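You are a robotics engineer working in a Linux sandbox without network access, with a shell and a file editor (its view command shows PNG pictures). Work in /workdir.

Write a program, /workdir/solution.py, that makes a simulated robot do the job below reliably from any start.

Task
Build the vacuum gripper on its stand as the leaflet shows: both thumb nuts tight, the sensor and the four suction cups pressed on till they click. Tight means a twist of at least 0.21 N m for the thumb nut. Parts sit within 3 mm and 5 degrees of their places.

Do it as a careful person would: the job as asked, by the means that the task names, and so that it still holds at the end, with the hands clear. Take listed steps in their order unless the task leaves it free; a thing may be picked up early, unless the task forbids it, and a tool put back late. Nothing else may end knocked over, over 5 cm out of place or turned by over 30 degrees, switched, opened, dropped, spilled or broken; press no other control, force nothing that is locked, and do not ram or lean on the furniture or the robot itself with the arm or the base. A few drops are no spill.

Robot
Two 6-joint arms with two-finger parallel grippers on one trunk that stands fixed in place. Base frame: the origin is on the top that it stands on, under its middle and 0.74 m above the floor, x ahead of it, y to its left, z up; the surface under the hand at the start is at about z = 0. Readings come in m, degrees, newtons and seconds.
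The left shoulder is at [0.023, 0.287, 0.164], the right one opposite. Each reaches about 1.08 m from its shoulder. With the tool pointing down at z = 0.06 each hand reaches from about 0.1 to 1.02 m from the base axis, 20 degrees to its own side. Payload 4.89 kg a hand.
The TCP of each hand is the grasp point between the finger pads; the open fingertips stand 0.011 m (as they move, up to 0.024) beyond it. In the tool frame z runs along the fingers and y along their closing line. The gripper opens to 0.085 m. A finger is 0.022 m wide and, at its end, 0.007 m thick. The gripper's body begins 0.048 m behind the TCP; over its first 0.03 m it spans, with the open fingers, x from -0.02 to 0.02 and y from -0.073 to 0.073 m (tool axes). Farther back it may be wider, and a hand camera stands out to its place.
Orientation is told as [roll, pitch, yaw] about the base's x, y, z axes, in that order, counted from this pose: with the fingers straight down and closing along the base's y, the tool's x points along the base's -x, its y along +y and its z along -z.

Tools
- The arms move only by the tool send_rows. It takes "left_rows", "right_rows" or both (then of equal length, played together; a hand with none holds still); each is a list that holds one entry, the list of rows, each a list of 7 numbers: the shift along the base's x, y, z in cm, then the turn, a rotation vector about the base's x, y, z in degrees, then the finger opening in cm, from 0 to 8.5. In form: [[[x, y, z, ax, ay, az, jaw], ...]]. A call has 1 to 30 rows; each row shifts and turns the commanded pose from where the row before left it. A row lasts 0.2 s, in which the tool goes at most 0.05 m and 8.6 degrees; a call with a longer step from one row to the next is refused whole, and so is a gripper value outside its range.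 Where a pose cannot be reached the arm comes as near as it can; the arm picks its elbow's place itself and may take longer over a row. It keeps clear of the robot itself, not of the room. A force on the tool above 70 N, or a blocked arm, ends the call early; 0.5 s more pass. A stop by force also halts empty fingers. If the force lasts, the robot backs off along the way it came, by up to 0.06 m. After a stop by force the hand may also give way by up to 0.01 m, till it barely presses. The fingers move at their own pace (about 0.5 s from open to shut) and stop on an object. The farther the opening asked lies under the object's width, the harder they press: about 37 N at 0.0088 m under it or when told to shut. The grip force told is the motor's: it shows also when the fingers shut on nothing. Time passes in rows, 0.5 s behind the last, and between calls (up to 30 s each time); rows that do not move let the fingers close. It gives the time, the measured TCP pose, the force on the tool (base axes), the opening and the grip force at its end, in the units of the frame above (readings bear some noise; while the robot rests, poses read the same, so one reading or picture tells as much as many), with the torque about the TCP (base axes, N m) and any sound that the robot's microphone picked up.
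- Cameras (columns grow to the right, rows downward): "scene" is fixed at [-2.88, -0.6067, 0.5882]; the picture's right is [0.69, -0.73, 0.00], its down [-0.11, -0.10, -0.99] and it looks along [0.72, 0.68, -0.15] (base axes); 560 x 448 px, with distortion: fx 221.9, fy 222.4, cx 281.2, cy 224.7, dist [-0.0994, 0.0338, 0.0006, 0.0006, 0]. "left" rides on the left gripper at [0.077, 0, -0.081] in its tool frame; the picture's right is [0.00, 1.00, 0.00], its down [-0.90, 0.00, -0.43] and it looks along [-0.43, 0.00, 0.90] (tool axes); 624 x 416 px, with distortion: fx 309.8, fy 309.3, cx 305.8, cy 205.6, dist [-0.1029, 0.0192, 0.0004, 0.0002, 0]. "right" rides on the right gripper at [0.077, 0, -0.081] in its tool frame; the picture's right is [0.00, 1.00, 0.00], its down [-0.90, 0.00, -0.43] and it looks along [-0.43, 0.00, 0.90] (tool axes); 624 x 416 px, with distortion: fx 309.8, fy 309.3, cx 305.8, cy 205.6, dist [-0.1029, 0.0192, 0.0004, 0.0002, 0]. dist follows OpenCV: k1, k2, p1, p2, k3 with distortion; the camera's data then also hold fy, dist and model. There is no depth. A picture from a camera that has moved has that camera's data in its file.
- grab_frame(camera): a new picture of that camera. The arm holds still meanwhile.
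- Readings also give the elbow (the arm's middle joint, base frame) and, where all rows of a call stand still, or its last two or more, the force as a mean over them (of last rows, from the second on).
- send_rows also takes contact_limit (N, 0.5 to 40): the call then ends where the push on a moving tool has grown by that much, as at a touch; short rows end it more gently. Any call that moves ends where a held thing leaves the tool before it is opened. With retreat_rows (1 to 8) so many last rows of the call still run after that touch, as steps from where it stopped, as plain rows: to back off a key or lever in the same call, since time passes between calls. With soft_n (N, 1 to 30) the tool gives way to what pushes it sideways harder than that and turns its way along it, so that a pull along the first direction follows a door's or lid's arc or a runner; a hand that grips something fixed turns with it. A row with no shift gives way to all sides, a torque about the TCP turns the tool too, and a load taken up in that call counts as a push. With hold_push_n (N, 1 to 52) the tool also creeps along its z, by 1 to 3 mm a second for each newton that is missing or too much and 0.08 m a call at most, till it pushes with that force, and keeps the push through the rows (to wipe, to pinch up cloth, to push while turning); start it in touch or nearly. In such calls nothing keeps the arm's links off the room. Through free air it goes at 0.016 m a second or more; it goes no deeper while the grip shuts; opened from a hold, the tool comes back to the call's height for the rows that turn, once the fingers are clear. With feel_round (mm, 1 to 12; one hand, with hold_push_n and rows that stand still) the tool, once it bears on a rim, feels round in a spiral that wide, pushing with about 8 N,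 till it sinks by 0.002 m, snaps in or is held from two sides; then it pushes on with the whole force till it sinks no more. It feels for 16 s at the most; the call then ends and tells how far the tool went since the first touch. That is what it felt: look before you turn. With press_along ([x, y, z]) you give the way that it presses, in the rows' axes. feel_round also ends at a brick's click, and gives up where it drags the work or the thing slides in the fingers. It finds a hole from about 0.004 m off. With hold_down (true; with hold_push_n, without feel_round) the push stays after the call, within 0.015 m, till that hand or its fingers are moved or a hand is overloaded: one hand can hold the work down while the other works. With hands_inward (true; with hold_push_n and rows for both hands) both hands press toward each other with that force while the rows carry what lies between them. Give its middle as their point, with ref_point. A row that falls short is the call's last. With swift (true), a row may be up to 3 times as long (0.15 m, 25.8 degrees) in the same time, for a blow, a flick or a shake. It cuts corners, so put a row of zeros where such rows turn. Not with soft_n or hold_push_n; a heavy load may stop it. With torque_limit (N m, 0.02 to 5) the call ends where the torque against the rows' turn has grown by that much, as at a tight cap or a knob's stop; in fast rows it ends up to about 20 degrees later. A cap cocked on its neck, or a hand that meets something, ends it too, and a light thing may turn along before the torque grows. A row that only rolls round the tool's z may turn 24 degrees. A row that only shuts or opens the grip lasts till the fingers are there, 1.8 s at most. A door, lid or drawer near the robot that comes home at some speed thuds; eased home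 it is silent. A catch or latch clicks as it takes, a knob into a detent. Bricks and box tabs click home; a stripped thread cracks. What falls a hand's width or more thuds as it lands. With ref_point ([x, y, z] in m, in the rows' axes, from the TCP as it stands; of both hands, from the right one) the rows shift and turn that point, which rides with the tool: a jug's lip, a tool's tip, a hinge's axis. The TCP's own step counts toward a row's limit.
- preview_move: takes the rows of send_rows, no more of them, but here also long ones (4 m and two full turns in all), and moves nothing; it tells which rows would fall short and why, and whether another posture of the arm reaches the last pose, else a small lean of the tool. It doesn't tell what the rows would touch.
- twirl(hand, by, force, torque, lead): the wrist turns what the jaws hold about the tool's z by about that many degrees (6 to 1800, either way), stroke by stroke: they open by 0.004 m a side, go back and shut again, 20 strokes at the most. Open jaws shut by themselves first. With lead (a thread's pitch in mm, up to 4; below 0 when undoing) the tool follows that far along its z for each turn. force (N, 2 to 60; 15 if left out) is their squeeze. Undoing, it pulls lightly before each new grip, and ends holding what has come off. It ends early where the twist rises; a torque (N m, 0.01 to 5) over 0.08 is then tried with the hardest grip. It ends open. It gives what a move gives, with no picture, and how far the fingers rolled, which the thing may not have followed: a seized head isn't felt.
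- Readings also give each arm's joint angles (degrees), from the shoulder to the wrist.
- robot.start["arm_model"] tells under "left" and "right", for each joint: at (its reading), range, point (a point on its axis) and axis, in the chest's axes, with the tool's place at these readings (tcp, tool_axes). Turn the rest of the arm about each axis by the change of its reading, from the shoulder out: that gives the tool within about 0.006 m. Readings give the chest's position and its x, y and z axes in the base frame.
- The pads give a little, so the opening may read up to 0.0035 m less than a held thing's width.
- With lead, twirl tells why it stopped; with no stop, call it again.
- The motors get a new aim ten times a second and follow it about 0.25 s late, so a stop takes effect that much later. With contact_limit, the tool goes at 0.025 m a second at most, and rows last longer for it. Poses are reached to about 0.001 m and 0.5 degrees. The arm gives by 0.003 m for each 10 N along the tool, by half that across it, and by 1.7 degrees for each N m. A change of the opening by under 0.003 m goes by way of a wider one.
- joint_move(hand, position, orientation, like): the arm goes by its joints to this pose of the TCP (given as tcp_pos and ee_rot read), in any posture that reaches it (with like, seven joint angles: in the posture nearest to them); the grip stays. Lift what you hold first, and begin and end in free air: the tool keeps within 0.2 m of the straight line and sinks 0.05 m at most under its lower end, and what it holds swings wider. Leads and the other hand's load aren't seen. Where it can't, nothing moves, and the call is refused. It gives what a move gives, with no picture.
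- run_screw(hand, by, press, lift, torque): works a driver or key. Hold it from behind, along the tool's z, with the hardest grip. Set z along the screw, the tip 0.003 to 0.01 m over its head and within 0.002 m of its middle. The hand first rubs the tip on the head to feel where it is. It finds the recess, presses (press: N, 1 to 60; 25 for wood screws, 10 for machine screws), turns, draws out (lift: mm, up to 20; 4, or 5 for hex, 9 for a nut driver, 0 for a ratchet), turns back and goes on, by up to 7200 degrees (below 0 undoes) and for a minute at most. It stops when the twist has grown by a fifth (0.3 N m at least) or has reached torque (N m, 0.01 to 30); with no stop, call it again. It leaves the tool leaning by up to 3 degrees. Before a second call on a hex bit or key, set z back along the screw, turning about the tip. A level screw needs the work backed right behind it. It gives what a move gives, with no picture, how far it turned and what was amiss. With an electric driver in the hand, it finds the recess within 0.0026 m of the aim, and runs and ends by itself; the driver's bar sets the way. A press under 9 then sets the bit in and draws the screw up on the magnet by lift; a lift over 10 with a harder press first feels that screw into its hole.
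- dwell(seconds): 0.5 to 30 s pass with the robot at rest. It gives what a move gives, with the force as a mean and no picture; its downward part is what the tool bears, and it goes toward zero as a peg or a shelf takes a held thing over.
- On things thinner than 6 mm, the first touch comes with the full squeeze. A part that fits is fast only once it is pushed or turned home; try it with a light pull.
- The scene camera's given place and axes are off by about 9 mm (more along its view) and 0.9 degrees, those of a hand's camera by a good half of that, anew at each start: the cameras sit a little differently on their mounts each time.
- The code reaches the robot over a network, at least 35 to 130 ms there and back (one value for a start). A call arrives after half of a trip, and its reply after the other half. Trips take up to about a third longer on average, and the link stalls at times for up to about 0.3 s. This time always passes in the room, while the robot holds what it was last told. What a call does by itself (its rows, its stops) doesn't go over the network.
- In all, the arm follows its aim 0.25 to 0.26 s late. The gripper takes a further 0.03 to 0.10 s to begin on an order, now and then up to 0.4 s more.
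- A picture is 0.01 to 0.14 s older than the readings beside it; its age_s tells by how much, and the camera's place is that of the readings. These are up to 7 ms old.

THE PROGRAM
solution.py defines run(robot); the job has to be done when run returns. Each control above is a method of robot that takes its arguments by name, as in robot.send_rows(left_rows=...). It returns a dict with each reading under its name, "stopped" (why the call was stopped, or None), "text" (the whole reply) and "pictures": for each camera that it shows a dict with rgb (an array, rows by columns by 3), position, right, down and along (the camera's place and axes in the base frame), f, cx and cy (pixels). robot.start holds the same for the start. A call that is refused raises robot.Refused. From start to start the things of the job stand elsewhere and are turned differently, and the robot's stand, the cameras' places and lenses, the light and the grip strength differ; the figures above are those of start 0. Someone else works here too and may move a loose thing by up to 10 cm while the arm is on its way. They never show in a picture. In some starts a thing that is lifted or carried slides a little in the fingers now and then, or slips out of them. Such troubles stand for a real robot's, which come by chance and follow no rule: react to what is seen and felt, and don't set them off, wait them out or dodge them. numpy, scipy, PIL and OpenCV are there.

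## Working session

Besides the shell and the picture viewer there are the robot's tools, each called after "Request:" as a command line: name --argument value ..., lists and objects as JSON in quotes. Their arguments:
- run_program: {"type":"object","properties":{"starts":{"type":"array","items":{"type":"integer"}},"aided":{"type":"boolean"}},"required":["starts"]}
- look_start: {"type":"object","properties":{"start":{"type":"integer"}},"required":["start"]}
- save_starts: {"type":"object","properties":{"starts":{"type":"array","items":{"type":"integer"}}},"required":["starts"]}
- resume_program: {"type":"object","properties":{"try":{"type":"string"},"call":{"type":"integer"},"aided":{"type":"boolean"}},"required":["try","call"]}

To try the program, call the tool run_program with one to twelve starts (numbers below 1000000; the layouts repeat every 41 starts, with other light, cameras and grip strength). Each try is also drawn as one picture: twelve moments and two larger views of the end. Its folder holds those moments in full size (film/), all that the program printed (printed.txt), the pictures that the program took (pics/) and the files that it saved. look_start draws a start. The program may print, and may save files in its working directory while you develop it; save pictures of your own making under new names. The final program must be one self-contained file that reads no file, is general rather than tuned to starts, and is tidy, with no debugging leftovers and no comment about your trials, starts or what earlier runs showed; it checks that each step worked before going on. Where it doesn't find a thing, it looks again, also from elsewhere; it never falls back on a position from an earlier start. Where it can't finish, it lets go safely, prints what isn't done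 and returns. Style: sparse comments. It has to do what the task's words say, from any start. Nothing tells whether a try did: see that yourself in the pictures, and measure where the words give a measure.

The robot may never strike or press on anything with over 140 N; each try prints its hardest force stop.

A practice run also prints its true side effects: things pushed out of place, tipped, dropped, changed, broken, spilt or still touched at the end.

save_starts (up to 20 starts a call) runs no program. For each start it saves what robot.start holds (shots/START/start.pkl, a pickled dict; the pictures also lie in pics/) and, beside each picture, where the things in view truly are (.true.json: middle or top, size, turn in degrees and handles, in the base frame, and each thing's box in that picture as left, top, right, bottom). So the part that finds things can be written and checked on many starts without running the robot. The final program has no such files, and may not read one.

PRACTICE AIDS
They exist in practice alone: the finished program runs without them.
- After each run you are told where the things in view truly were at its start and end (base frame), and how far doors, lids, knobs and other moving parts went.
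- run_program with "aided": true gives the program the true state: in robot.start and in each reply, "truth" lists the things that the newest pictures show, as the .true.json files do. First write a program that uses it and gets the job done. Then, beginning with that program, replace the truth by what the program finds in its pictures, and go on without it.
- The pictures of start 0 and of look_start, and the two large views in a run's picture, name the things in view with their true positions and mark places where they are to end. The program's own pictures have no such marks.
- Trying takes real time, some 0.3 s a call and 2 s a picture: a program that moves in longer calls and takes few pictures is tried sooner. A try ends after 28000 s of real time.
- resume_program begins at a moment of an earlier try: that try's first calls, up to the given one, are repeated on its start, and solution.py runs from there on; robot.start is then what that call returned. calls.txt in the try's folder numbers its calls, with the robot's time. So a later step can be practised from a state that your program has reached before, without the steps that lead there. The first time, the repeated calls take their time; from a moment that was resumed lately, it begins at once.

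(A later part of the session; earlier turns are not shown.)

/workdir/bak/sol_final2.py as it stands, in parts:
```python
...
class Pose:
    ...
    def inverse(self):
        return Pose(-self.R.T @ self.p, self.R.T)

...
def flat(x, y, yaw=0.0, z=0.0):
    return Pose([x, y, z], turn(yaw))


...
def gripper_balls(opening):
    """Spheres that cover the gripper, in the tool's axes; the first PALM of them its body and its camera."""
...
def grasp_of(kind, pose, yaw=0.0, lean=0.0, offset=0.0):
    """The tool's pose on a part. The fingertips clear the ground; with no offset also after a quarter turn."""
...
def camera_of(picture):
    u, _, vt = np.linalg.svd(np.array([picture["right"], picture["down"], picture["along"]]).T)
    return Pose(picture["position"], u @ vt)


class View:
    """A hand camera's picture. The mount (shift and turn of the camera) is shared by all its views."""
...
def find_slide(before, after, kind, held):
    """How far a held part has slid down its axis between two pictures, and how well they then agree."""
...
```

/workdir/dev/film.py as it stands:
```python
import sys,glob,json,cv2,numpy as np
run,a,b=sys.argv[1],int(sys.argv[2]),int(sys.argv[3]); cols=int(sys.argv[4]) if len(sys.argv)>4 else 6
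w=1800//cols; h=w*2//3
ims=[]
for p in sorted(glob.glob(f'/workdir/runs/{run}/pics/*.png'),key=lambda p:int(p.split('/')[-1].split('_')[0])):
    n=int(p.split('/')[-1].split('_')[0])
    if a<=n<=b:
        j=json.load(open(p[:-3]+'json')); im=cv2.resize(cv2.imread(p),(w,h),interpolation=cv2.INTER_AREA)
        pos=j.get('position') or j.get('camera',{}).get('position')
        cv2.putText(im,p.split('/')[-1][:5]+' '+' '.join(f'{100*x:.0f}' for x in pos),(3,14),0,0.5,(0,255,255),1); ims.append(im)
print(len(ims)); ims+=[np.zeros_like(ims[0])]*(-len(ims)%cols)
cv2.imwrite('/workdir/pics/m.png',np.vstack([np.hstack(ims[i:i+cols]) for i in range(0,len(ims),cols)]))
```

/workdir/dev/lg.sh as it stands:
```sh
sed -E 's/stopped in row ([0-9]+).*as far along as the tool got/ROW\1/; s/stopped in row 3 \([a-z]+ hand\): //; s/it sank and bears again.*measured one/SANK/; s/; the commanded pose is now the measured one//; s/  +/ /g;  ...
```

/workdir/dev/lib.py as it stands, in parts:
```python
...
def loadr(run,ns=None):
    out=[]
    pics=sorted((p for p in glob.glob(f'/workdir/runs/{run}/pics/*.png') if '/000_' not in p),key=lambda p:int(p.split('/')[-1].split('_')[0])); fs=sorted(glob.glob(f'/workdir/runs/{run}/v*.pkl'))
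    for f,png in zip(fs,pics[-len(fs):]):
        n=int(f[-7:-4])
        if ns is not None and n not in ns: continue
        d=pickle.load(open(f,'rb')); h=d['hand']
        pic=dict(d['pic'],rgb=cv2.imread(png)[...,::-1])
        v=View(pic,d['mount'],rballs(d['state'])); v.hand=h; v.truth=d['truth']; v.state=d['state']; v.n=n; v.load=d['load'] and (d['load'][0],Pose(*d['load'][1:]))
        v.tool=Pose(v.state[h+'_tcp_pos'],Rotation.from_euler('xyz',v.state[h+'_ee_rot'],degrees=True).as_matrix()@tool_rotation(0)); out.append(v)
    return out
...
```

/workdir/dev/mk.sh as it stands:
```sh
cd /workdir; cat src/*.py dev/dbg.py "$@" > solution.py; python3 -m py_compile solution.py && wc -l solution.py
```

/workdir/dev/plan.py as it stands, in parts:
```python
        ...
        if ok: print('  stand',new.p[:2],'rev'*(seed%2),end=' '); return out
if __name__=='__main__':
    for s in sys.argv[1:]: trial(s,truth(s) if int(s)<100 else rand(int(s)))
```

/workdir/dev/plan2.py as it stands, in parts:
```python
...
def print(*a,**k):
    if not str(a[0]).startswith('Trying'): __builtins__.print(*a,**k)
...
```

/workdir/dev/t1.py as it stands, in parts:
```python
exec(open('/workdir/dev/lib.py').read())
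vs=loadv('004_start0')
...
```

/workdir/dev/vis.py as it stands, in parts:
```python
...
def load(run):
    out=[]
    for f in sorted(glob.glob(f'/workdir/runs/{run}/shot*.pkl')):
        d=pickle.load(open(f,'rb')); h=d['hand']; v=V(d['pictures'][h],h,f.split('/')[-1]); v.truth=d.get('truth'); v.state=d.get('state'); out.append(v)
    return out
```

View /workdir/pics/m1.png

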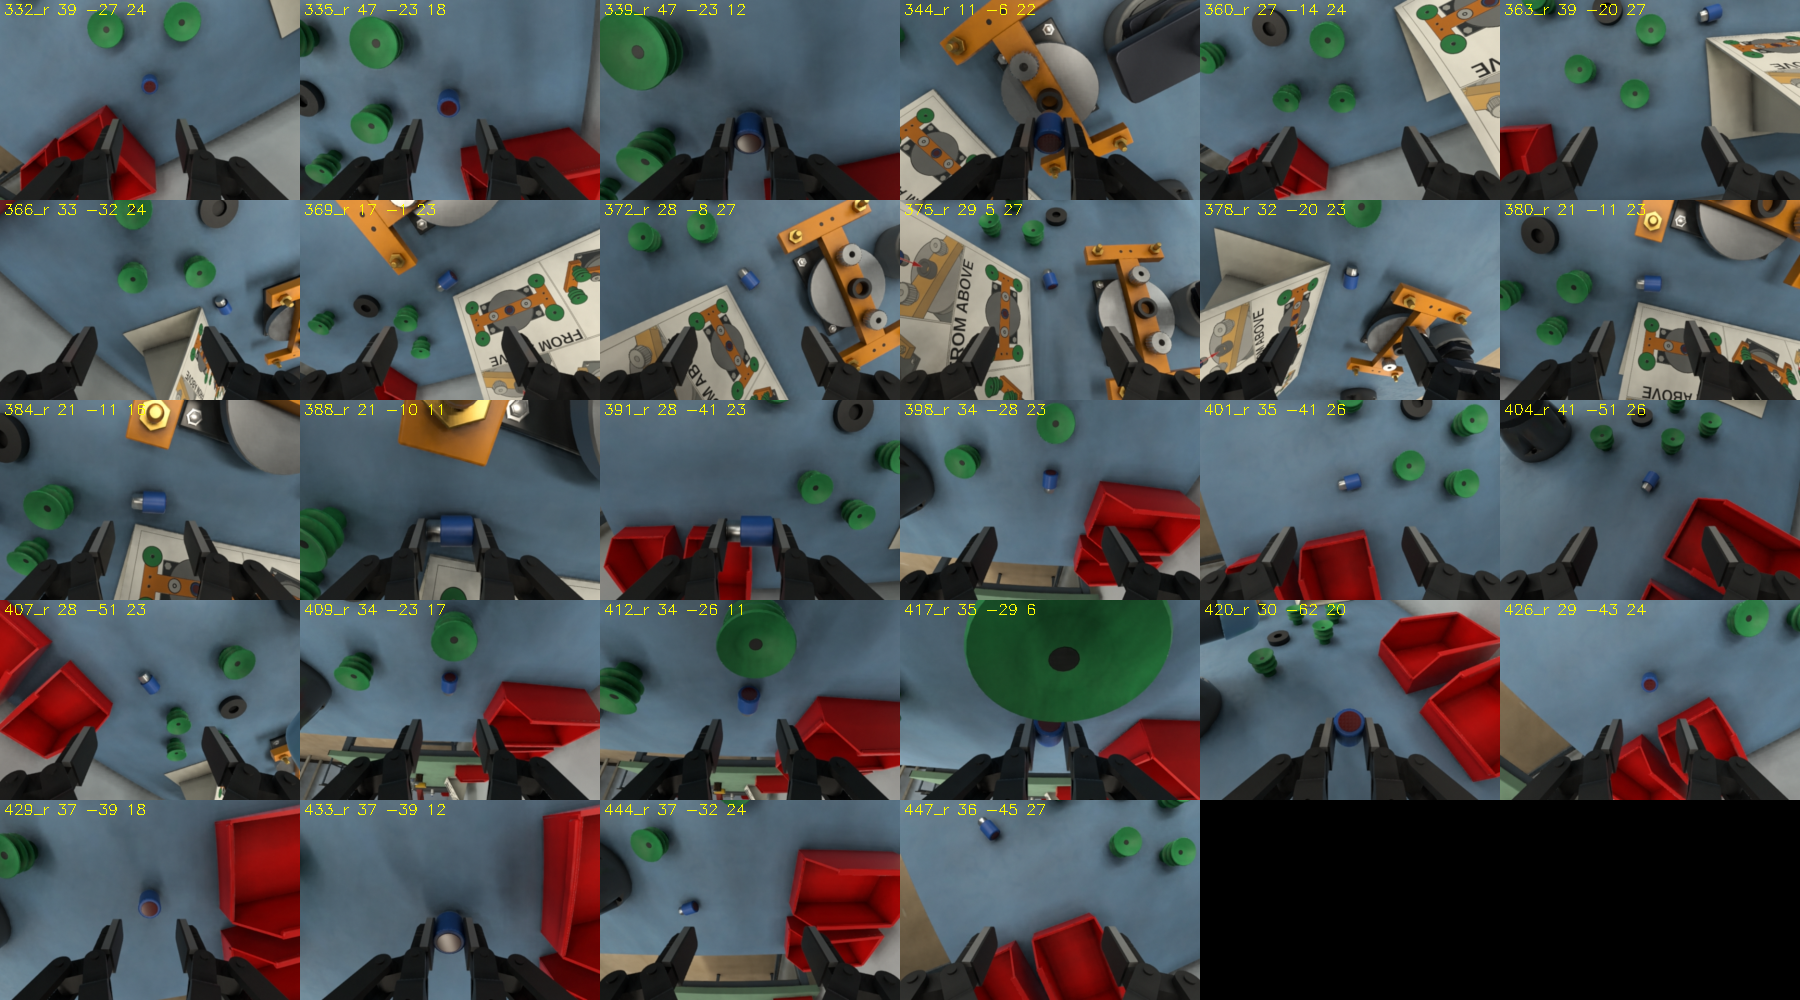

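View /workdir/pics/m2.png

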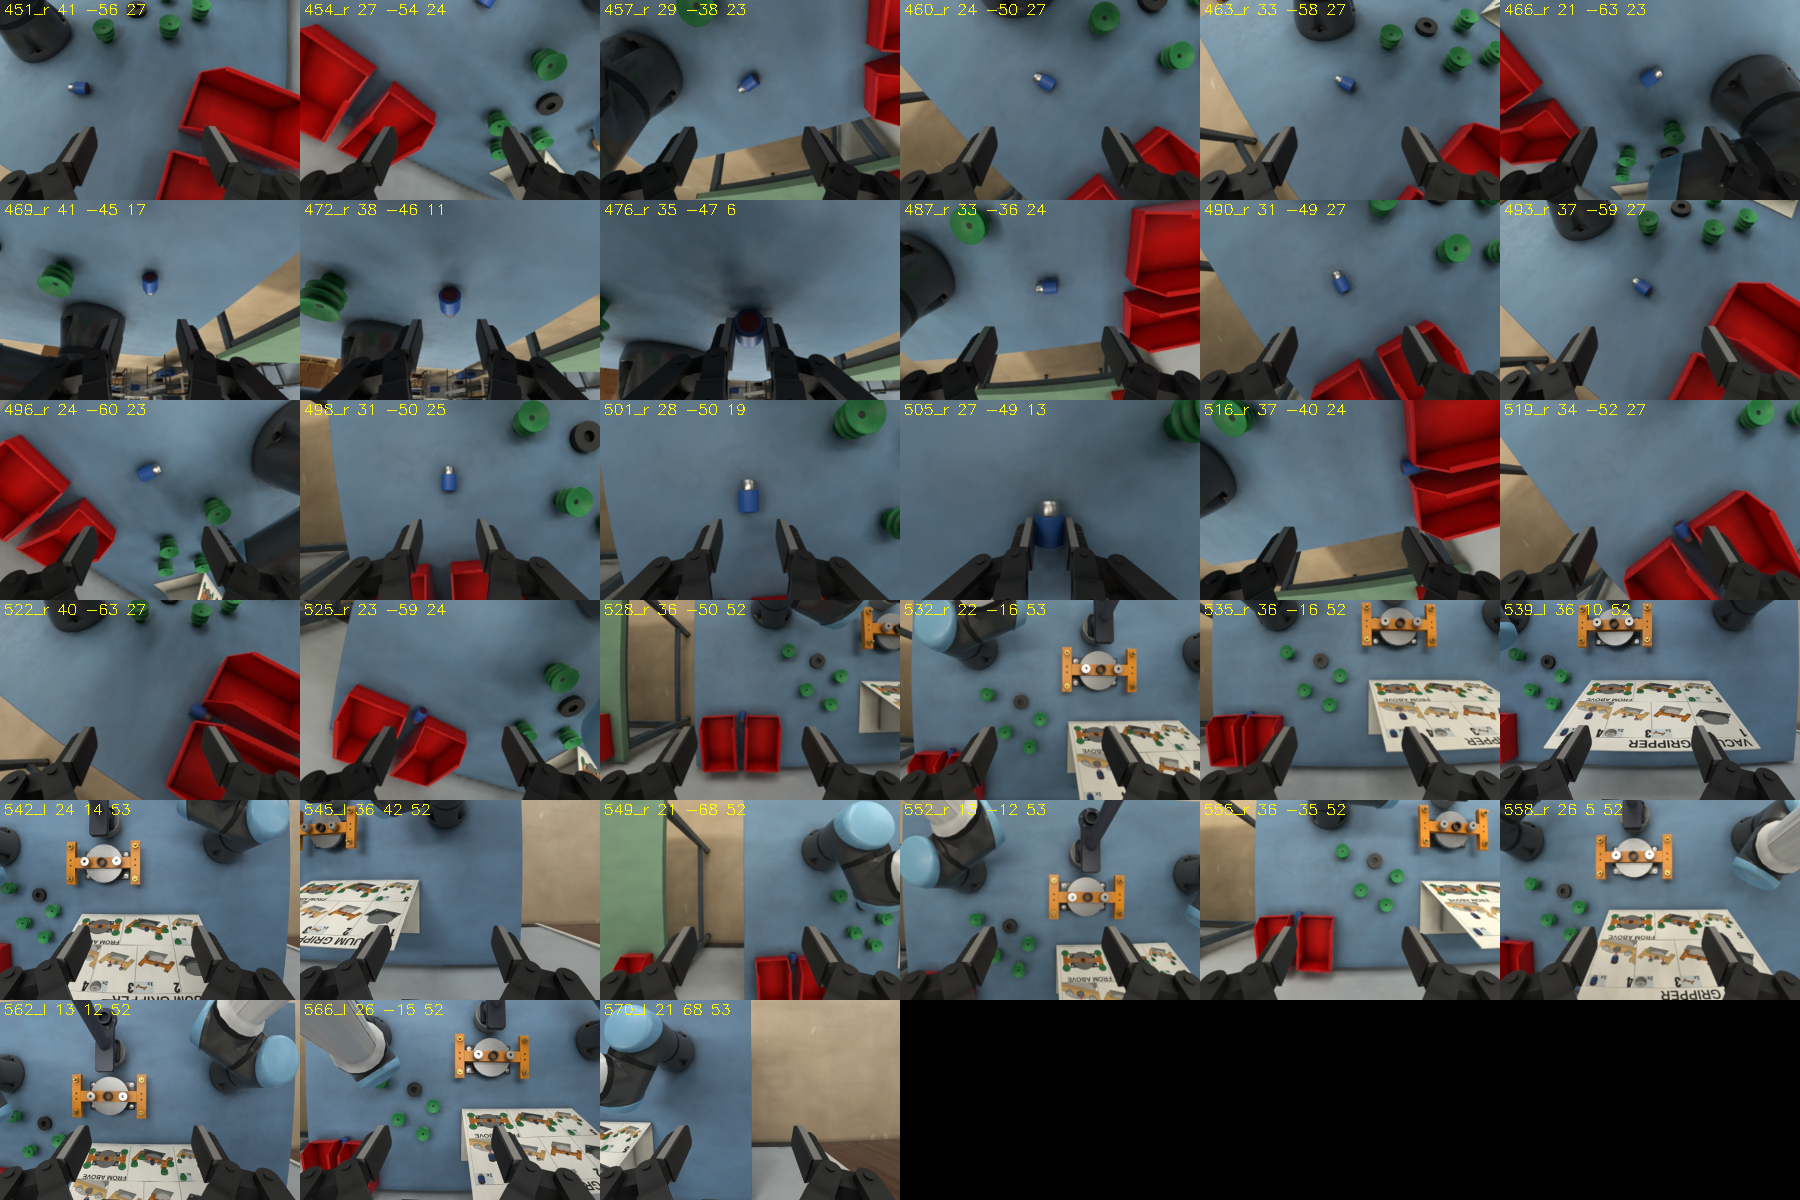

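```bash
cd /workdir; awk '{printf "%s:%s%.1f ", $1, substr($4,1,1), $2-t; t=$2; if ($4=="grab_frame") printf "\n"}' runs/052_start100/calls.txt | paste - - - | cut -c1-260; python3 dev/film.py 052_start100 1 400 9
```

```text
1:s1.8 2:s1.3 3:s5.1 4:s1.6 5:s0.8 6:g0.1 	7:s2.9 8:s0.8 9:g0.1 	10:s1.8 11:s0.8 12:g0.1 
13:s4.8 14:s4.2 15:s0.8 16:g0.1 	17:s2.1 18:s0.8 19:g0.1 	20:s3.3 21:s0.7 22:g0.1 
23:s10.3 24:s0.7 25:g0.1 	26:s3.5 27:s0.8 28:g0.1 	29:s1.9 30:s0.8 31:g0.1 
32:s5.4 33:s2.1 34:s0.7 35:g0.1 	36:s3.5 37:s0.8 38:g0.1 	39:s2.3 40:s0.8 41:g0.1 
42:s9.5 43:s1.8 44:s6.6 45:s3.4 46:s0.8 47:g0.1 	48:s3.4 49:s0.8 50:g0.1 	51:s1.9 52:s0.8 53:g0.1 
54:s1.8 55:s0.8 56:g0.1 	57:s3.5 58:s0.8 59:g0.1 	60:s2.2 61:s0.8 62:g0.2 
63:s11.2 64:s5.5 65:g0.1 	66:p0.2 67:s1.6 68:g0.1 	69:s0.9 70:s2.6 71:s1.5 72:g0.1 
73:s2.0 74:s2.2 75:g0.1 	76:s1.5 77:s5.2 78:s1.0 79:s2.2 80:s3.7 81:g0.1 	82:p0.3 83:s1.6 84:g0.1 
85:s0.9 86:s2.3 87:s1.5 88:g0.2 	89:s2.0 90:s1.4 91:g0.1 	92:s1.5 93:s5.1 94:s1.0 95:s2.2 96:s6.2 97:s6.0 98:g0.1 
99:s1.2 100:s1.0 101:s1.4 102:s1.0 103:s1.0 104:s0.8 105:s1.4 106:s0.8 107:g0.1 	108:s2.4 109:s0.8 110:g0.1 	111:s4.5 112:s0.8 113:g0.1 
114:s13.4 115:g0.1 	116:p0.4 117:s1.6 118:g0.2 	119:s0.9 120:s2.6 121:s1.5 122:g0.1 
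123:s2.1 124:s4.2 125:p0.0 126:s2.6 127:g0.1 	128:s1.7 129:s1.2 130:s1.2 131:s1.2 132:s1.2 133:s1.2 134:s1.1 135:s6.6 136:s1.1 137:s1.0 138:s2.2 139:s5.9 140:s5.2 141:g0.1 	142:p0.3 143:s1.6 144:g0.1 
145:s0.9 146:s2.4 147:s1.5 148:g0.2 	149:s1.8 150:s1.9 151:p0.1 152:s3.2 153:g0.1 	154:s1.9 155:s1.2 156:s1.4 157:s1.2 158:s1.2 159:s1.2 160:s1.2 161:s1.7 162:s8.9 163:t60.0 164:s1.2 165:s6.1 166:t70.2 167:s0.8 168:s4.4 169:s1.5 170:s2.8 171:s1.0 172:s2.2 173:
176:p0.3 177:s1.6 178:g0.1 	179:s1.0 180:s2.6 181:s1.5 182:g0.1 	183:s2.1 184:s2.1 185:p0.1 186:s3.2 187:g0.1 
188:s1.8 189:s1.2 190:s1.3 191:s1.5 192:s5.0 193:t60.7 194:s1.3 195:s3.2 196:t69.2 197:s1.3 198:s3.2 199:t11.8 200:s1.3 201:s1.4 202:s1.0 203:s1.2 204:s1.0 205:s2.2 206:s1.6 207:s0.8 208:g0.1 	209:s3.9 210:s0.8 211:g0.1 	212:s5.3 213:s4.6 214:g0.1 
215:p0.2 216:s1.6 217:g0.2 	218:s0.9 219:s2.4 220:s1.5 221:g0.1 	222:s2.0 223:s2.7 224:p0.1 225:s3.0 226:g0.1 
227:s1.8 228:s1.2 229:s4.3 230:s1.0 231:s2.2 232:s5.3 233:g0.1 	234:p0.2 235:s1.6 236:g0.1 	237:s0.9 238:s2.4 239:s1.5 240:g0.1 
241:s2.1 242:s3.1 243:p0.1 244:s3.0 245:g0.1 	246:s1.8 247:s1.2 248:s1.2 249:s1.2 250:s1.2 251:s1.3 252:s1.2 253:s4.1 254:s1.0 255:s2.2 256:s3.3 257:g0.1 	258:p0.3 259:s1.6 260:g0.1 
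261:s0.9 262:s2.6 263:s1.7 264:g0.1 	265:s2.1 266:s1.9 267:p0.1 268:s2.9 269:g0.3 	270:s1.9 271:s1.2 272:s1.2 273:s1.2 274:s1.2 275:s1.2 276:s1.2 277:s4.0 278:s1.0 279:s2.2 280:s3.1 281:g0.1 
282:p0.2 283:s1.6 284:g0.1 	285:s1.0 286:s2.4 287:s1.5 288:g0.1 	289:s1.9 290:s3.3 291:p0.1 292:s2.7 293:g0.1 
294:s2.0 295:s1.2 296:s1.2 297:s1.2 298:s1.2 299:s3.9 300:s2.5 301:s1.5 302:s2.2 303:s7.6 304:s6.6 305:s0.8 306:s6.7 307:s2.8 308:g0.1 	309:p0.2 310:s1.6 311:g0.1 	312:s0.9 313:s2.4 314:s1.5 315:g0.1 
316:s2.0 317:s5.2 318:p0.1 319:s3.0 320:g0.0 	321:s1.9 322:s1.2 323:s1.2 324:s1.2 325:s1.1 326:s3.7 327:s2.7 328:s1.5 329:s2.1 330:s1.9 331:s0.8 332:g0.1 	333:s1.1 334:s0.8 335:s0.8 336:s1.0 337:s1.0 338:s0.8 
65
```

View /workdir/pics/m.png

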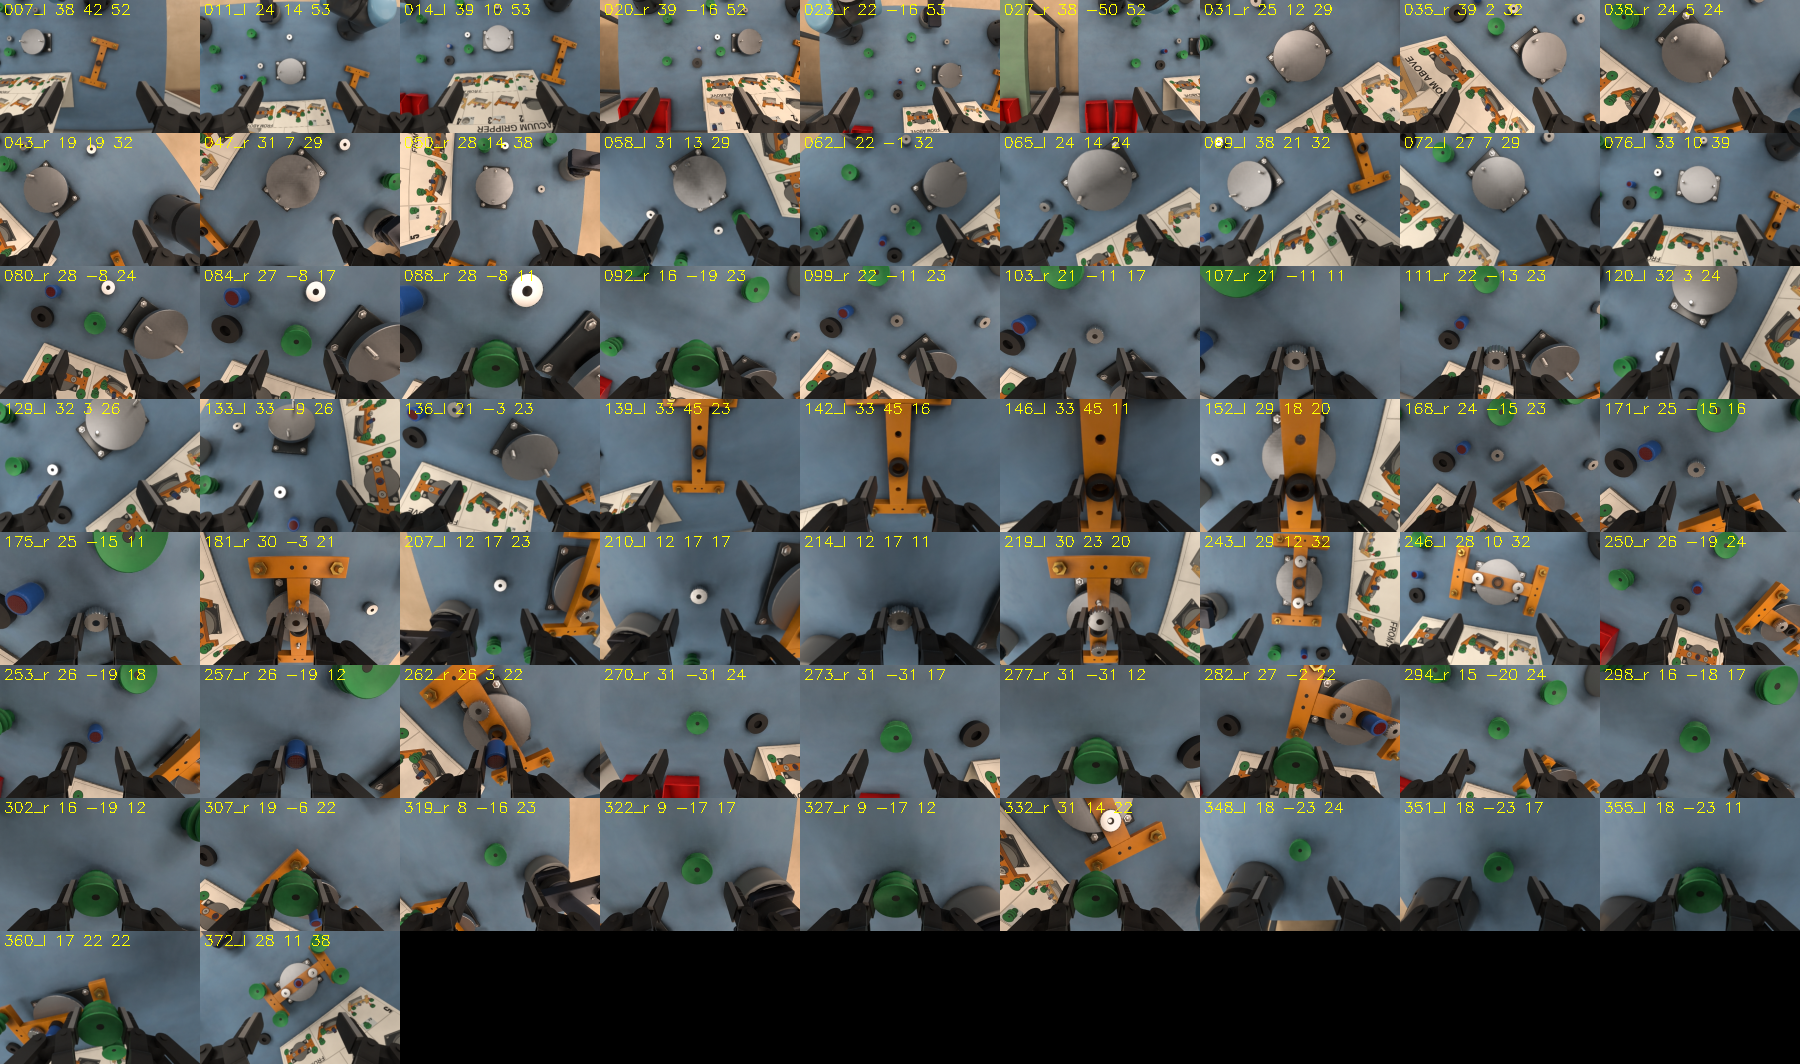

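```bash
cd /workdir; cat runs/052_start94/pics/313_right.json; echo; sed -n 1,135p src/b_vision.py; grep -n -A22 "^def grasp_of" src/a_geom.py; sh dev/mk.sh
```

```text
{"position": [0.3737, -0.3911, 0.1212], "right": [0.966, -0.2586, 0.0039], "down": [-0.2349, -0.8713, 0.431], "along": [-0.108, -0.4172, -0.9023], "f": 309.8, "cx": 305.8, "cy": 205.6, "fy": 309.3, "dist": [-0.1029, 0.0192, 0.0004, 0.0002, 0], "model": "radial", "age_s": 0.023}
# ---------------------------------------------------------------- vision

CELL, BEHIND = 0.004, -1e3
GRID = np.stack(np.meshgrid(np.arange(-0.32, 0.86, CELL), np.arange(-0.95, 0.95, CELL), indexing="ij"), -1)
Seen = namedtuple("Seen", "kind pose score")
first = itemgetter(0)


def camera_of(picture):
    u, _, vt = np.linalg.svd(np.array([picture["right"], picture["down"], picture["along"]]).T)
    return Pose(picture["position"], u @ vt)


class View:
    """A hand camera's picture. The mount (shift and turn of the camera) is shared by all its views."""

    def __init__(self, picture, mount, robot_balls):
        self.rgb = picture["rgb"].astype(np.float32)
        self.given, self.mount = camera_of(picture), mount
        self.focal = np.array([picture["f"], picture["fy"]])
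        self.middle, self.dist = np.array([picture["cx"], picture["cy"]]), picture["dist"]
        self.clear = self.free_of(*robot_balls)
        self.colours = self.classify()

    def camera(self, mount=None):
        mount = self.mount if mount is None else mount
        return self.given @ Pose(mount[:3], rotvec(mount[3:]))

    def project(self, points, mount=None):
        local = self.camera(mount).inverse()(points)
        x, y = np.moveaxis(local[..., :2] / np.maximum(local[..., 2:], 1e-3), -1, 0)
        k1, k2, p1, p2 = self.dist[:4]
        r2 = x * x + y * y
        gain = 1 + k1 * np.minimum(r2, 2.5) + k2 * np.minimum(r2, 2.5) ** 2
        bent = np.stack([x * gain + 2 * p1 * x * y + p2 * (r2 + 2 * x * x),
                         y * gain + p1 * (r2 + 2 * y * y) + 2 * p2 * x * y], -1)
        return np.where(local[..., 2:] > 1e-3, bent * self.focal + self.middle, BEHIND)

    def onto(self, column, row, z):
        """The point at height z that a pixel shows."""
        camera = self.camera()
        pixel = (np.array([[[column, row]]], float) - self.middle) / self.focal
        ray = camera.R @ np.r_[cv2.undistortPoints(pixel, np.eye(3), np.array(self.dist, float)).ravel(), 1]
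        return camera.p + ray * (z - camera.p[2]) / min(ray[2], -1e-3)

    def cover(self, pieces):
        """The pixels that convex point sets cover."""
        mask = np.zeros(self.rgb.shape[:2], np.uint8)
        pixels = np.clip(16 * self.project(np.vstack(pieces)), -5e4, 5e4)
        for piece in np.split(pixels, np.cumsum([len(points) for points in pieces[:-1]])):
            piece = piece[(piece != 16 * BEHIND).any(1)]
            if len(piece) > 2:
                cv2.fillConvexPoly(mask, cv2.convexHull(piece.astype(np.int32)), 1, shift=4)
        return mask

    def beside(self, blocks):
        return 1 - self.cover([block_points(b) for b in blocks]) if blocks else 1

    def free_of(self, centres, radii):
        """The pixels that the robot's spheres do not cover."""
        camera, rims = self.camera(), []
        margin = 0.003 if self.mount.any() else 0.009
        for centre, radius in zip(centres, radii):
            ray = centre - camera.p
            if ray @ camera.R[:, 2] > 1.3 * radius:
                axes = np.linalg.svd(ray[None])[2][[1, 2, 0]]
                rim = centre + circle(0, 0, 0, 1.1 * radius + margin, 16)[0] @ axes
                if (camera.inverse()(rim)[:, 2] > 0.005).all():
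                    rims.append(rim)
        return 1 - self.cover(rims).astype(np.float32)

    def classify(self):
        """Colour masks, with the table's own colour as the white balance."""
        smooth = cv2.GaussianBlur(self.rgb, (0, 0), 0.8) + 2
        r, g, b = np.moveaxis(smooth, -1, 0)
        bluish = (b > 1.25 * r) & (b > g) & (g > r) & (b > 50)
        table = np.median(smooth[bluish], 0) if bluish.mean() > 0.02 else np.array([90, 115, 138])
        r, g, b = np.moveaxis(np.log(smooth / table), -1, 0)
        red, blue = r - g, b - g
        warm, violet = 0.75 * red - 0.66 * blue, 0.66 * red + 0.75 * blue
        grey = (warm > 0.11) & (warm < 0.55) & (abs(violet) < 0.13)
        masks = {
            "table": (abs(warm) < 0.11) & (abs(violet) < 0.08) & (abs(g) < 0.9),
            "grey": grey, "paper": grey & (g > 0.15),
            "green": (violet < -0.35) & (red < 0.1),
            "orange": (red > 0.42) & (blue < -0.55) & (red < 1.1),
            "red": (red > 0.85) & (blue > -0.5),
            "blue": blue > 0.16,
        }
        masks = {name: mask * self.clear for name, mask in masks.items()}
        return dict(masks, clear=self.clear)

    def sample(self, names, points):
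        pixels = self.project(points).astype(np.float32)
        pixels = pixels.reshape(-1, pixels.shape[-2], 2)
        return [cv2.remap(self.colours[name], pixels, None, cv2.INTER_LINEAR).reshape(points.shape[:-1])
                for name in names]

    def from_above(self, names, z):
        """The masks as maps of the table's grid, for things at height z."""
        return self.sample(names, np.dstack([GRID, np.full(GRID.shape[:2], z)]))

    def evidence(self, kind, known, alike):
        """Positive where a pixel shows such a part, negative where it shows the ground.

        Within the known blocks metal counts for nothing, within those that look alike no colour does."""
        c = self.colours
        metal = cv2.morphologyEx(c["grey"], cv2.MORPH_CLOSE, np.ones((3, 3)))
        metal = cv2.morphologyEx(metal, cv2.MORPH_OPEN, np.ones((4, 4))) * self.beside(known)
        own = {"cup": c["green"], "sensor": np.max([c["blue"], c["red"], 0.5 * metal], 0),
               "nut": metal, "frame": c["orange"]}[kind]
        ground = np.maximum(c["table"], c["orange"]) * (0.4 if kind == "nut" else 0.8) + 0.2
        return np.where(own > 0, own * self.beside(alike), -ground) * self.clear

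    def contrast(self, pixels, normals):
        """The colour step across the given lines; 0 where the picture does not show them."""
        def colour(at):
            return np.stack([map_coordinates(self.rgb[..., c], [at[..., 1], at[..., 0]], order=1, mode="nearest")
                             for c in range(3)], -1)

        along = normals[..., ::-1] * [1, -1]
        step = sum(colour(pixels + k * along + 0.75 * normals) - colour(pixels + k * along - 0.75 * normals)
                   for k in (-0.7, 0.7))
        return np.linalg.norm(step, axis=-1) / 2

    def shows(self, pixels):
        return map_coordinates(self.clear, [pixels[..., 1], pixels[..., 0]], order=0) > 0.5

    def edge_lines(self, kind, pose):
        """The model's edge points, their pixels and the edges' normals in the picture."""
        points, tangents = outline(kind, pose.inverse()(self.camera().p))
        pixels = self.project(pose(points))
        along = self.project(pose(points + 1e-4 * tangents)) - pixels + 1e-9
        return points, pixels, along[:, ::-1] * [1, -1] / np.linalg.norm(along, axis=1)[:, None]

275:def grasp_of(kind, pose, yaw=0.0, lean=0.0, offset=0.0):
276-    """The tool's pose on a part. The fingertips clear the ground; with no offset also after a quarter turn."""
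277-    shape, points = SHAPES[kind], points_of(kind, pose)
278-    level = pose.R if kind == "frame" or pose.upright else turn(np.arctan2(*pose.R[1::-1, 2]))
279-    hold = min(shape.hold, shape.height / 2) if offset else shape.hold
280-    tool = Pose(pose(hold * UP) + offset * level @ turn(yaw)[:, 0], level @ tool_rotation(yaw, lean)).backed(shape.back)
281-    across = (points - tool.p) @ tool.R[:, 1]
282-    tool = tool.shifted(tool.R[:, 1] * (across.min() + across.max()) / 2)
283-    for up in [level[:, 2]] + ([] if offset else [ways_up(pose, tool)[max(way_up(pose) - 1, 0)]]):
284-        lack = (points @ up).min() + 0.0035 - (tool([[-0.011, 0, 0.024], [0.011, 0, 0.024]]) @ up).min()
285-        tool = tool.shifted(max(lack, 0) * up)
286-    return tool
287-
288-
289-MAST = np.array([[0, 0, 0.018, 0.054], [0, 0, 0.06, 0.04]]
290-                + [[x, y, 0.098, 0.015] for x in np.linspace(-0.1, 0.062, 10) for y in (-0.014, 0.014)]
291-                + [[-0.11 * (z - 0.1), 0, z, 0.022] for z in np.arange(0.13, 0.8, 0.03)])
292-
293-
294-class Arm:
295-    """Kinematics of one arm in its elbow-up posture; the left arm mirrors the right one."""
296-    UPPER, FORE, OFFSET, WRIST, HAND = 0.425, 0.392, 0.134, 0.1, 0.242
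297-    RADII = np.array([0.075, 0.062, 0.062, 0.062, 0.062] + [0.048] * 5 + [0.06] * 4
1924 solution.py
```

Request:
run_program --starts '[100,59]' --aided true

```text
start 100: the program ran to its end; ended at 818 s after 323 calls; force stops 0; side effects: none; picture: runs/053_start100/film.png
truly, at the start (base frame, m): gripper frame middle [0.403, 0.427, 0.017], turned 163.0 degrees; suction cup middle [0.389, -0.308, 0.021], turned -37.0 degrees; leaflet middle [0.558, 0.079, 0.133], turned -87.0 degrees; sensor rest middle [0.4, -0.16, 0.007], turned -90.0 degrees; parts bin middle [0.675, -0.36, 0.038], turned -92.0 degrees
truly, at the end (base frame, m): gripper frame middle [0.294, 0.1, 0.063], turned 90.0 degrees; thumb nut middle [0.295, 0.05, 0.071], turned -116.0 degrees; thumb nut middle [0.295, 0.15, 0.071], turned 19.0 degrees; carton sensor middle [0.294, 0.1, 0.081], turned -133.0 degrees; suction cup middle [0.243, 0.206, 0.089], turned 7.0 degrees; suction cup middle [0.346, -0.005, 0.089], turned -23.0 degrees; suction cup middle [0.242, -0.004, 0.089], turned 52.0 degrees; suction cup middle [0.347, 0.205, 0.089], turned -140.0 degrees; leaflet middle [0.558, 0.079, 0.133], turned -87.0 degrees; sensor rest middle [0.4, -0.16, 0.007], turned -90.0 degrees
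The vacuum gripper is built.

start 59: the program ran to its end; ended at 933 s after 386 calls; force stops 0; side effects: none; picture: runs/053_start59/film.png
truly, at the start (base frame, m): gripper frame middle [0.403, 0.427, 0.017], turned 163.0 degrees; carton sensor middle [0.327, -0.15, 0.019], turned -163.0 degrees; suction cup middle [0.18, -0.305, 0.021], turned -67.0 degrees; suction cup middle [0.389, -0.308, 0.021], turned -37.0 degrees; suction cup middle [0.344, -0.046, 0.021], turned 30.0 degrees; leaflet middle [0.558, 0.079, 0.133], turned -87.0 degrees; sensor rest middle [0.4, -0.16, 0.007], turned -90.0 degrees
truly, at the end (base frame, m): gripper frame middle [0.296, 0.101, 0.063], turned 90.0 degrees; thumb nut middle [0.295, 0.05, 0.071], turned -133.0 degrees; thumb nut middle [0.295, 0.15, 0.071], turned 15.0 degrees; carton sensor middle [0.296, 0.101, 0.081], turned -132.0 degrees; suction cup middle [0.348, 0.206, 0.089], turned 7.0 degrees; suction cup middle [0.244, 0.206, 0.089], turned -32.0 degrees; suction cup middle [0.348, -0.004, 0.089], turned 25.0 degrees; suction cup middle [0.244, -0.004, 0.089], turned -154.0 degrees; leaflet middle [0.558, 0.079, 0.133], turned -87.0 degrees; sensor rest middle [0.4, -0.16, 0.007], turned -90.0 degrees
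Trying again: the frame slipped out of the fingers.
Trying again: the cup slipped out of the fingers.
The vacuum gripper is built.
```

```bash
cd /workdir; cp bak/sol_final2.py solution.py; W=220 sh dev/lg.sh runs/053_start100/log.txt
```

```text
[0] STEP finding the stand and the parts 0.0 []
[62] STEP the frame 107.2 [('f', 40, 42), ('c', 34, -4), ('n', 12, 9), ('n', 27, -6), ('c', 10, -9), ('c', 18, -31), ('c', 39, -31), ('s', 33, -15)]
[71] picked cup right 0.045 0.045 0
[77] put cup 0 0 [0.224 -0.15 0. ] 0.3 ROW22
[87] picked nut right 0.0294 0.029 0
[93] put nut 0 0 [0.288 -0.086 0. ] -0.1 ROW22
[104] picked frame left 0.034 0.034 0
[110] grip frame 0.0 0.76
[116] over [-1. 0.3 0.4 -0.1 0. -0. ] [0.5, -0.4, -4.2] ROW3 ['']
[118] STEP thumb nut 1 207.8 [('n', 12, 9), ('c', 10, -9), ('c', 18, -31), ('c', 39, -31), ('s', 33, -15), ('c', 22, -15), ('n', 29, -9)]
[127] picked nut right 0.0297 0.029 0
[133] grip nut 0.0 0.77
[141] over [-0.3 0.3 7.6 -0. -0.1 0. ] [0.7, -0.3, 0.7] ROW7 ['']
[142] over [-0.2 0.6 7.4 -0.4 0.2 0.4] [-0.9, 0.4, -0.3] SANK ['']
[143] twirl 1090.0 0.0446 148.8
[145] over [-0.5 -1.6 3.3 1.3 -0.2 -0.5] [-0.3, -0.2, 0.5] None ['']
[146] twirl the twist at the wrist rose to the torque asked for 1041.0 0.0444 89.1
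[149] over [0.1 -2. 0.4 1.4 -0.3 -0.8] [2.3, 2.8, -0.4] None ['']
[150] ! None stopped in row 7 (right hand): the torque grew by the amount asked
[150] last turn stopped in row 7 (right hand): the torque grew by the amount asked [-0.1, 0.02, -0.21]
[152] STEP thumb nut 2 396.3 [('n', 12, 9), ('c', 10, -9), ('c', 18, -31), ('c', 39, -31), ('s', 33, -15), ('c', 22, -15)]
[161] picked nut left 0.0291 0.03 0
[167] grip nut 0.0 0.58
[172] over [-0.2 0.8 9.2 -0. -0.1 0.1] [2.9, 2.0, -0.1] ROW5 ['']
[173] over [-0.2 1.1 9.1 -0.6 -0.3 0.1] [-0.4, -1.1, -1.1] SANK ['']
[174] twirl 990.0 0.0442 -153.9
[176] over [-0.7 0.9 2.9 0.1 -0.1 0.5] [0.2, -0.4, 0.8] None ['']
[177] twirl 990.0 0.0443 -153.3
[179] over [-0.3 0.4 0.6 0.8 0.4 0.2] [-0.8, 0.3, 0.0] None ['']
[180] twirl the twist at the wrist rose to the torque asked for 195.0 0.0443 -28.1
[183] over [0. 0.5 0. 1. 0.5 -0.3] [-1.1, 0.8, 1.9] None ['']
[184] ! None the torque grew by the amount asked
[184] last turn the torque grew by the amount asked [0.06, 0.14, -0.05]
[186] STEP the sensor 598.6 [('c', 10, -9), ('c', 18, -31), ('c', 39, -31), ('s', 33, -15), ('c', 22, -15)]
[192] frame [-0.001 0.0002 0. 0. 0. -0.0031] 0.865234375
[201] picked sensor right 0.0243 0.025 0
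[207] grip sensor 0.0 0.74
[211] ! snap ROW17
[211] over [0.4 0.3 0.3 0.1 0.2 0.2] [0.2, 1.2, -0.8] ROW17 ['snap']
[213] STEP suction cup 1 641.8 [('c', 10, -9), ('c', 18, -31), ('c', 39, -31), ('c', 22, -15)]
[221] picked cup right 0.0449 0.046 0
[227] grip cup 0.0 0.86
[235] over [0.2 0.3 8.4 0. -0.1 -0.2] [-0.2, -1.7, -0.1] ROW9 ['']
[236] ! snap SANK
[236] over [-0.4 -0.1 -0.1 -0.3 -0.6 -0.1] [-0.6, 0.1, 1.0] SANK ['snap']
[238] STEP suction cup 2 679.4 [('c', 10, -9), ('c', 18, -31), ('c', 22, -15)]
[246] picked cup right 0.0448 0.045 0
[252] grip cup 0.0 0.92
[260] ! snap ROW18
[260] over [0.1 -0.2 0.1 0. 0.1 -0.2] [3.4, 3.1, -3.1] ROW18 ['snap']
[262] STEP suction cup 3 714.0 [('c', 10, -9), ('c', 18, -31)]
[270] picked cup right 0.0441 0.046 0
[276] grip cup 0.0 0.94
[284] over [-0.3 0.1 8.3 0.2 0.2 -0.2] [-1.6, 1.3, -0.2] ROW12 ['']
[285] ! snap SANK
[285] over [-0.3 0.7 -0.1 -0. 0.7 -0.3] [0.2, 0.6, 1.2] SANK ['snap']
[287] STEP suction cup 4 750.1 [('c', 18, -31)]
[298] picked cup left 0.0447 0.046 0
[304] grip cup 0.0 0.86
[312] ! snap ROW20
[312] over [0.2 0.1 0. 0.1 0.2 -0.3] [0.1, 0.5, 0.3] ROW20 ['snap']
[314] STEP the last look 809.3 []
[317] final [('frame', 0.1, 0.71), ('nut', 0.1, 1.0), ('nut', 0.5, 0.97), ('sensor', 0.4, 0.65), ('cup', 0.4, 0.88), ('cup', 0.9, 0.95), ('cup', 0.4, 0.81), ('cup', 0.9, 0.88)]
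```

```bash
cd /workdir; cat > solution.py <<'E'
def run(robot):
    print(robot.start["text"][:900])
    raise SystemError("replay probe only")
E
```

```text
(no output)
```

Request:
resume_program --try "052_start100" --call 205

```text
start 100: the program crashed; ended at 642 s after 0 calls; force stops 1, the hardest at 70 N; side effects: none; picture: runs/054_start100/film.png
truly, at the start (base frame, m): gripper frame middle [0.403, 0.427, 0.017], turned 163.0 degrees; suction cup middle [0.389, -0.308, 0.021], turned -37.0 degrees; leaflet middle [0.558, 0.079, 0.133], turned -87.0 degrees; sensor rest middle [0.4, -0.16, 0.007], turned -90.0 degrees; parts bin middle [0.675, -0.36, 0.038], turned -92.0 degrees
truly, at the end (base frame, m): gripper frame middle [0.294, 0.099, 0.063], turned 90.0 degrees; leaflet middle [0.558, 0.079, 0.133], turned -87.0 degrees
time_s: 641.7
left_tcp_pos: [0.296, 0.1532, 0.2073]
left_ee_rot: [-0.2, -0.8, -91.5]
left_wrist_force: [-0.7, -1.1, -0.3]
left_moment: [-0.01, -0.03, -0.01]
left_gripper_width: 0.0516
left_finger_force: 0.1
left_joint angles: [25.8, -20.3, 0.0, 127.1, 107.0, 89.2, -65.7]
left_elbow: [-0.0769, 0.4791, 0.562]
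right_tcp_pos: [0.4014, -0.674, 0.3717]
right_ee_rot: [0.0, 0.0, -54.9]
right_wrist_force: [-0.4, 0.9, 0.3]
right_moment: [-0.01, -0.02, 0.0]
right_gripper_width: 0.0503
right_finger_force: 0.0
right_joint angles: [-55.0, -11.8, 0.0, 96.9, 85.1, 90.0, -0.1]
right_elbow: [0.017, -0.3446, 0.58]
left joints allow a turn about the tool's z of: [110.0, -240.0]
chest position: [0.0001, -0.0001, 0.1639]
chest axes: [[1.0, 0.0, 0.0], [0.0, 1.0, 0.0], [0.0, 0.0, 1.0]]
stops so far: 1, the hardest at 70 N
Traceback (most recent call last):
  File "solution.py", line 3, in run
    raise SystemError("replay probe only")
SystemError: replay probe only
```

```bash
cd /workdir; cp solution.py dev/probe_replay.py; cp bak/sol_final2.py solution.py; ls runs | tail -2
```

```text
053_start59
054_start100
```

```bash
cd /workdir; cp dev/probe_replay.py solution.py
```

```text
(no output)
```

Request:
resume_program --try "052_start100" --call 114

```text
start 100: the program crashed; ended at 213 s after 0 calls; force stops 0; side effects: none; picture: runs/055_start100/film.png
truly, at the start (base frame, m): gripper frame middle [0.403, 0.427, 0.017], turned 163.0 degrees; suction cup middle [0.389, -0.308, 0.021], turned -37.0 degrees; leaflet middle [0.558, 0.079, 0.133], turned -87.0 degrees; sensor rest middle [0.4, -0.16, 0.007], turned -90.0 degrees; parts bin middle [0.675, -0.36, 0.038], turned -92.0 degrees
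truly, at the end (base frame, m): gripper frame middle [0.403, 0.427, 0.017], turned 163.0 degrees; leaflet middle [0.558, 0.079, 0.133], turned -87.0 degrees
time_s: 213.1
left_tcp_pos: [0.4039, 0.4261, 0.1477]
left_ee_rot: [-0.2, -0.2, -16.0]
left_wrist_force: [-0.5, -1.1, -0.2]
left_moment: [-0.01, -0.02, -0.01]
left_gripper_width: 0.0853
left_finger_force: 0.0
left_joint angles: [-24.1, -18.2, 0.0, 135.2, 117.0, 89.8, -40.1]
left_elbow: [-0.0568, 0.3581, 0.5691]
right_tcp_pos: [0.3991, -0.6747, 0.3722]
right_ee_rot: [-0.2, 0.1, -54.7]
right_wrist_force: [-0.1, -0.4, 0.9]
right_moment: [0.01, -0.01, -0.02]
right_gripper_width: 0.0616
right_finger_force: 0.0
right_joint angles: [-55.2, -11.9, 0.0, 96.8, 84.9, 90.2, -0.5]
right_elbow: [0.0162, -0.343, 0.5804]
left joints allow a turn about the tool's z of: [130.0, -210.0]
chest position: [0.0001, -0.0001, 0.1639]
chest axes: [[1.0, 0.0, 0.0], [0.0, 1.0, 0.0], [0.0, 0.0, 1.0]]
Traceback (most recent call last):
  File "solution.py", line 3, in run
    raise SystemError("replay probe only")
SystemError: replay probe only
```

```bash
cd /workdir; cp bak/sol_final2.py solution.py; cat > dev/pairs.py <<'E'
exec(open('/workdir/dev/lib.py').read())
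CAM=Pose([0.077,0,-0.081],camera_of(dict(position=[0,0,0],right=[0,1,0],down=[-0.9027,0,-0.4305],along=[-0.4305,0,0.9027])).R)
def mkview(p):
    j=json.load(open(p[:-3]+'json')); j['rgb']=cv2.imread(p)[...,::-1]
    return j
def toolview(j,kind):
    w={'frame':0.034,'nut':0.0295,'sensor':0.0245,'cup':0.045}[kind]; b=gripper_balls(w)
    jj=dict(j,position=CAM.p,right=CAM.R[:,0],down=CAM.R[:,1],along=CAM.R[:,2])
    return View(jj,np.full(6,1e-9),(b[:,:3],b[:,3]))
def pairs(runs):
    for run in runs:
        ps=sorted((p for p in glob.glob(run+'/pics/*.png') if '/000_' not in p),key=lambda p:int(p.split('/')[-1].split('_')[0]))
        T=[camera_of(json.load(open(p[:-3]+'json')))@CAM.inverse() for p in ps]
        for i in range(len(ps)-1):
            a,b=T[i],T[i+1]
            if a.R[2,2]>-0.995 or b.R[2,2]>-0.995: continue
            for kind,za,zb in (('frame',0.0275,0.1225),('nut',0.029,0.124),('sensor',0.040,0.139),('cup',0.035,0.140)):
                if abs(a.p[2]-za)<0.0024 and abs(b.p[2]-zb)<0.004:
                    if kind in('frame','nut'):
                        im=cv2.imread(ps[i])[60:120,285:325].mean((0,1))
                        if (im[2]>1.8*im[0])!=(kind=='frame'): continue
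                    yield kind,ps[i],ps[i+1]
if __name__=='__main__':
    P=list(pairs(sorted(glob.glob('/workdir/runs/04[89]*')+glob.glob('/workdir/runs/05[0-3]*'))))
    pickle.dump(P,open('/workdir/dev/pairs.pkl','wb'))
    res={}
    for kind,a,b in P:
        held=grasp_of(kind,flat(0,0)).inverse()
        s,g=find_slide(toolview(mkview(a),kind),toolview(mkview(b),kind),kind,held)
        res.setdefault(kind,[]).append((round(g,2),round(1e3*s,1),a[14:].replace('/pics','')))
    for k,r in res.items():
        print(k,len(r),np.percentile([x[0] for x in r],[0,5,25,50])); print(' low',[tuple(map(str,x)) for x in sorted(r)[:7]]); print(' slid',[tuple(map(str,x)) for x in r if abs(x[1])>0.6])
E
timeout 550 python3 dev/pairs.py
```

```text
frame 44 [0.14   0.3595 0.7175 0.765 ]
 low [('0.14', '0.0', '049_start77/117_left.png'), ('0.17', '0.0', '049_start70/132_right.png'), ('0.31', '0.0', '052_start101/116_left.png'), ('0.64', '4.5', '049_start68/084_left.png'), ('0.69', '0.0', '049_start66/087_left.png'), ('0.69', '0.0', '050_start56/108_left.png'), ('0.69', '0.0', '052_start93/113_left.png')]
 slid [('0.64', '4.5', '049_start68/084_left.png'), ('0.7', '5.5', '051_start88/125_right.png')]
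nut 84 [0.41  0.49  0.65  0.705]
 low [('0.41', '-0.5', '049_start73/177_left.png'), ('0.45', '0.0', '053_start59/164_right.png'), ('0.47', '-0.5', '052_start94/204_left.png'), ('0.47', '0.0', '052_start103/214_left.png'), ('0.49', '0.0', '051_start87/153_right.png'), ('0.49', '0.5', '052_start99/184_right.png'), ('0.52', '0.0', '049_start77/161_left.png')]
 slid [('0.73', '3.5', '049_start69/333_left.png'), ('0.74', '2.0', '050_start56/258_right.png'), ('0.7', '3.0', '052_start93/138_right.png')]
sensor 40 [0.22  0.318 0.7   0.79 ]
 low [('0.22', '0.0', '052_start94/313_right.png'), ('0.28', '0.5', '052_start94/339_right.png'), ('0.32', '0.5', '049_start77/203_left.png'), ('0.5', '0.0', '052_start95/212_right.png'), ('0.63', '0.0', '051_start83/436_right.png'), ('0.68', '0.0', '049_start66/338_right.png'), ('0.69', '0.0', '051_start82/278_right.png')]
 slid [('0.82', '1.0', '049_start69/380_right.png'), ('0.83', '1.5', '051_start81/348_right.png'), ('0.7', '2.5', '053_start59/251_right.png')]
cup 143 [0.04  0.491 0.71  0.84 ]
 low [('0.04', '1.0', '051_start91/494_left.png'), ('0.24', '0.0', '049_start69/420_right.png'), ('0.29', '-0.5', '051_start89/342_right.png'), ('0.37', '0.0', '051_start85/358_right.png'), ('0.43', '0.0', '052_start97/326_left.png'), ('0.46', '0.0', '051_start88/358_right.png'), ('0.49', '0.0', '049_start69/470_right.png')]
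 slid [('0.74', '-5.0', '049_start69/400_right.png'), ('0.78', '-1.0', '049_start72/279_left.png'), ('0.64', '-11.5', '051_start82/303_right.png'), ('0.9', '-2.5', '051_start88/293_right.png'), ('0.04', '1.0', '051_start91/494_left.png'), ('0.78', '-2.0', '052_start99/307_left.png')]
```

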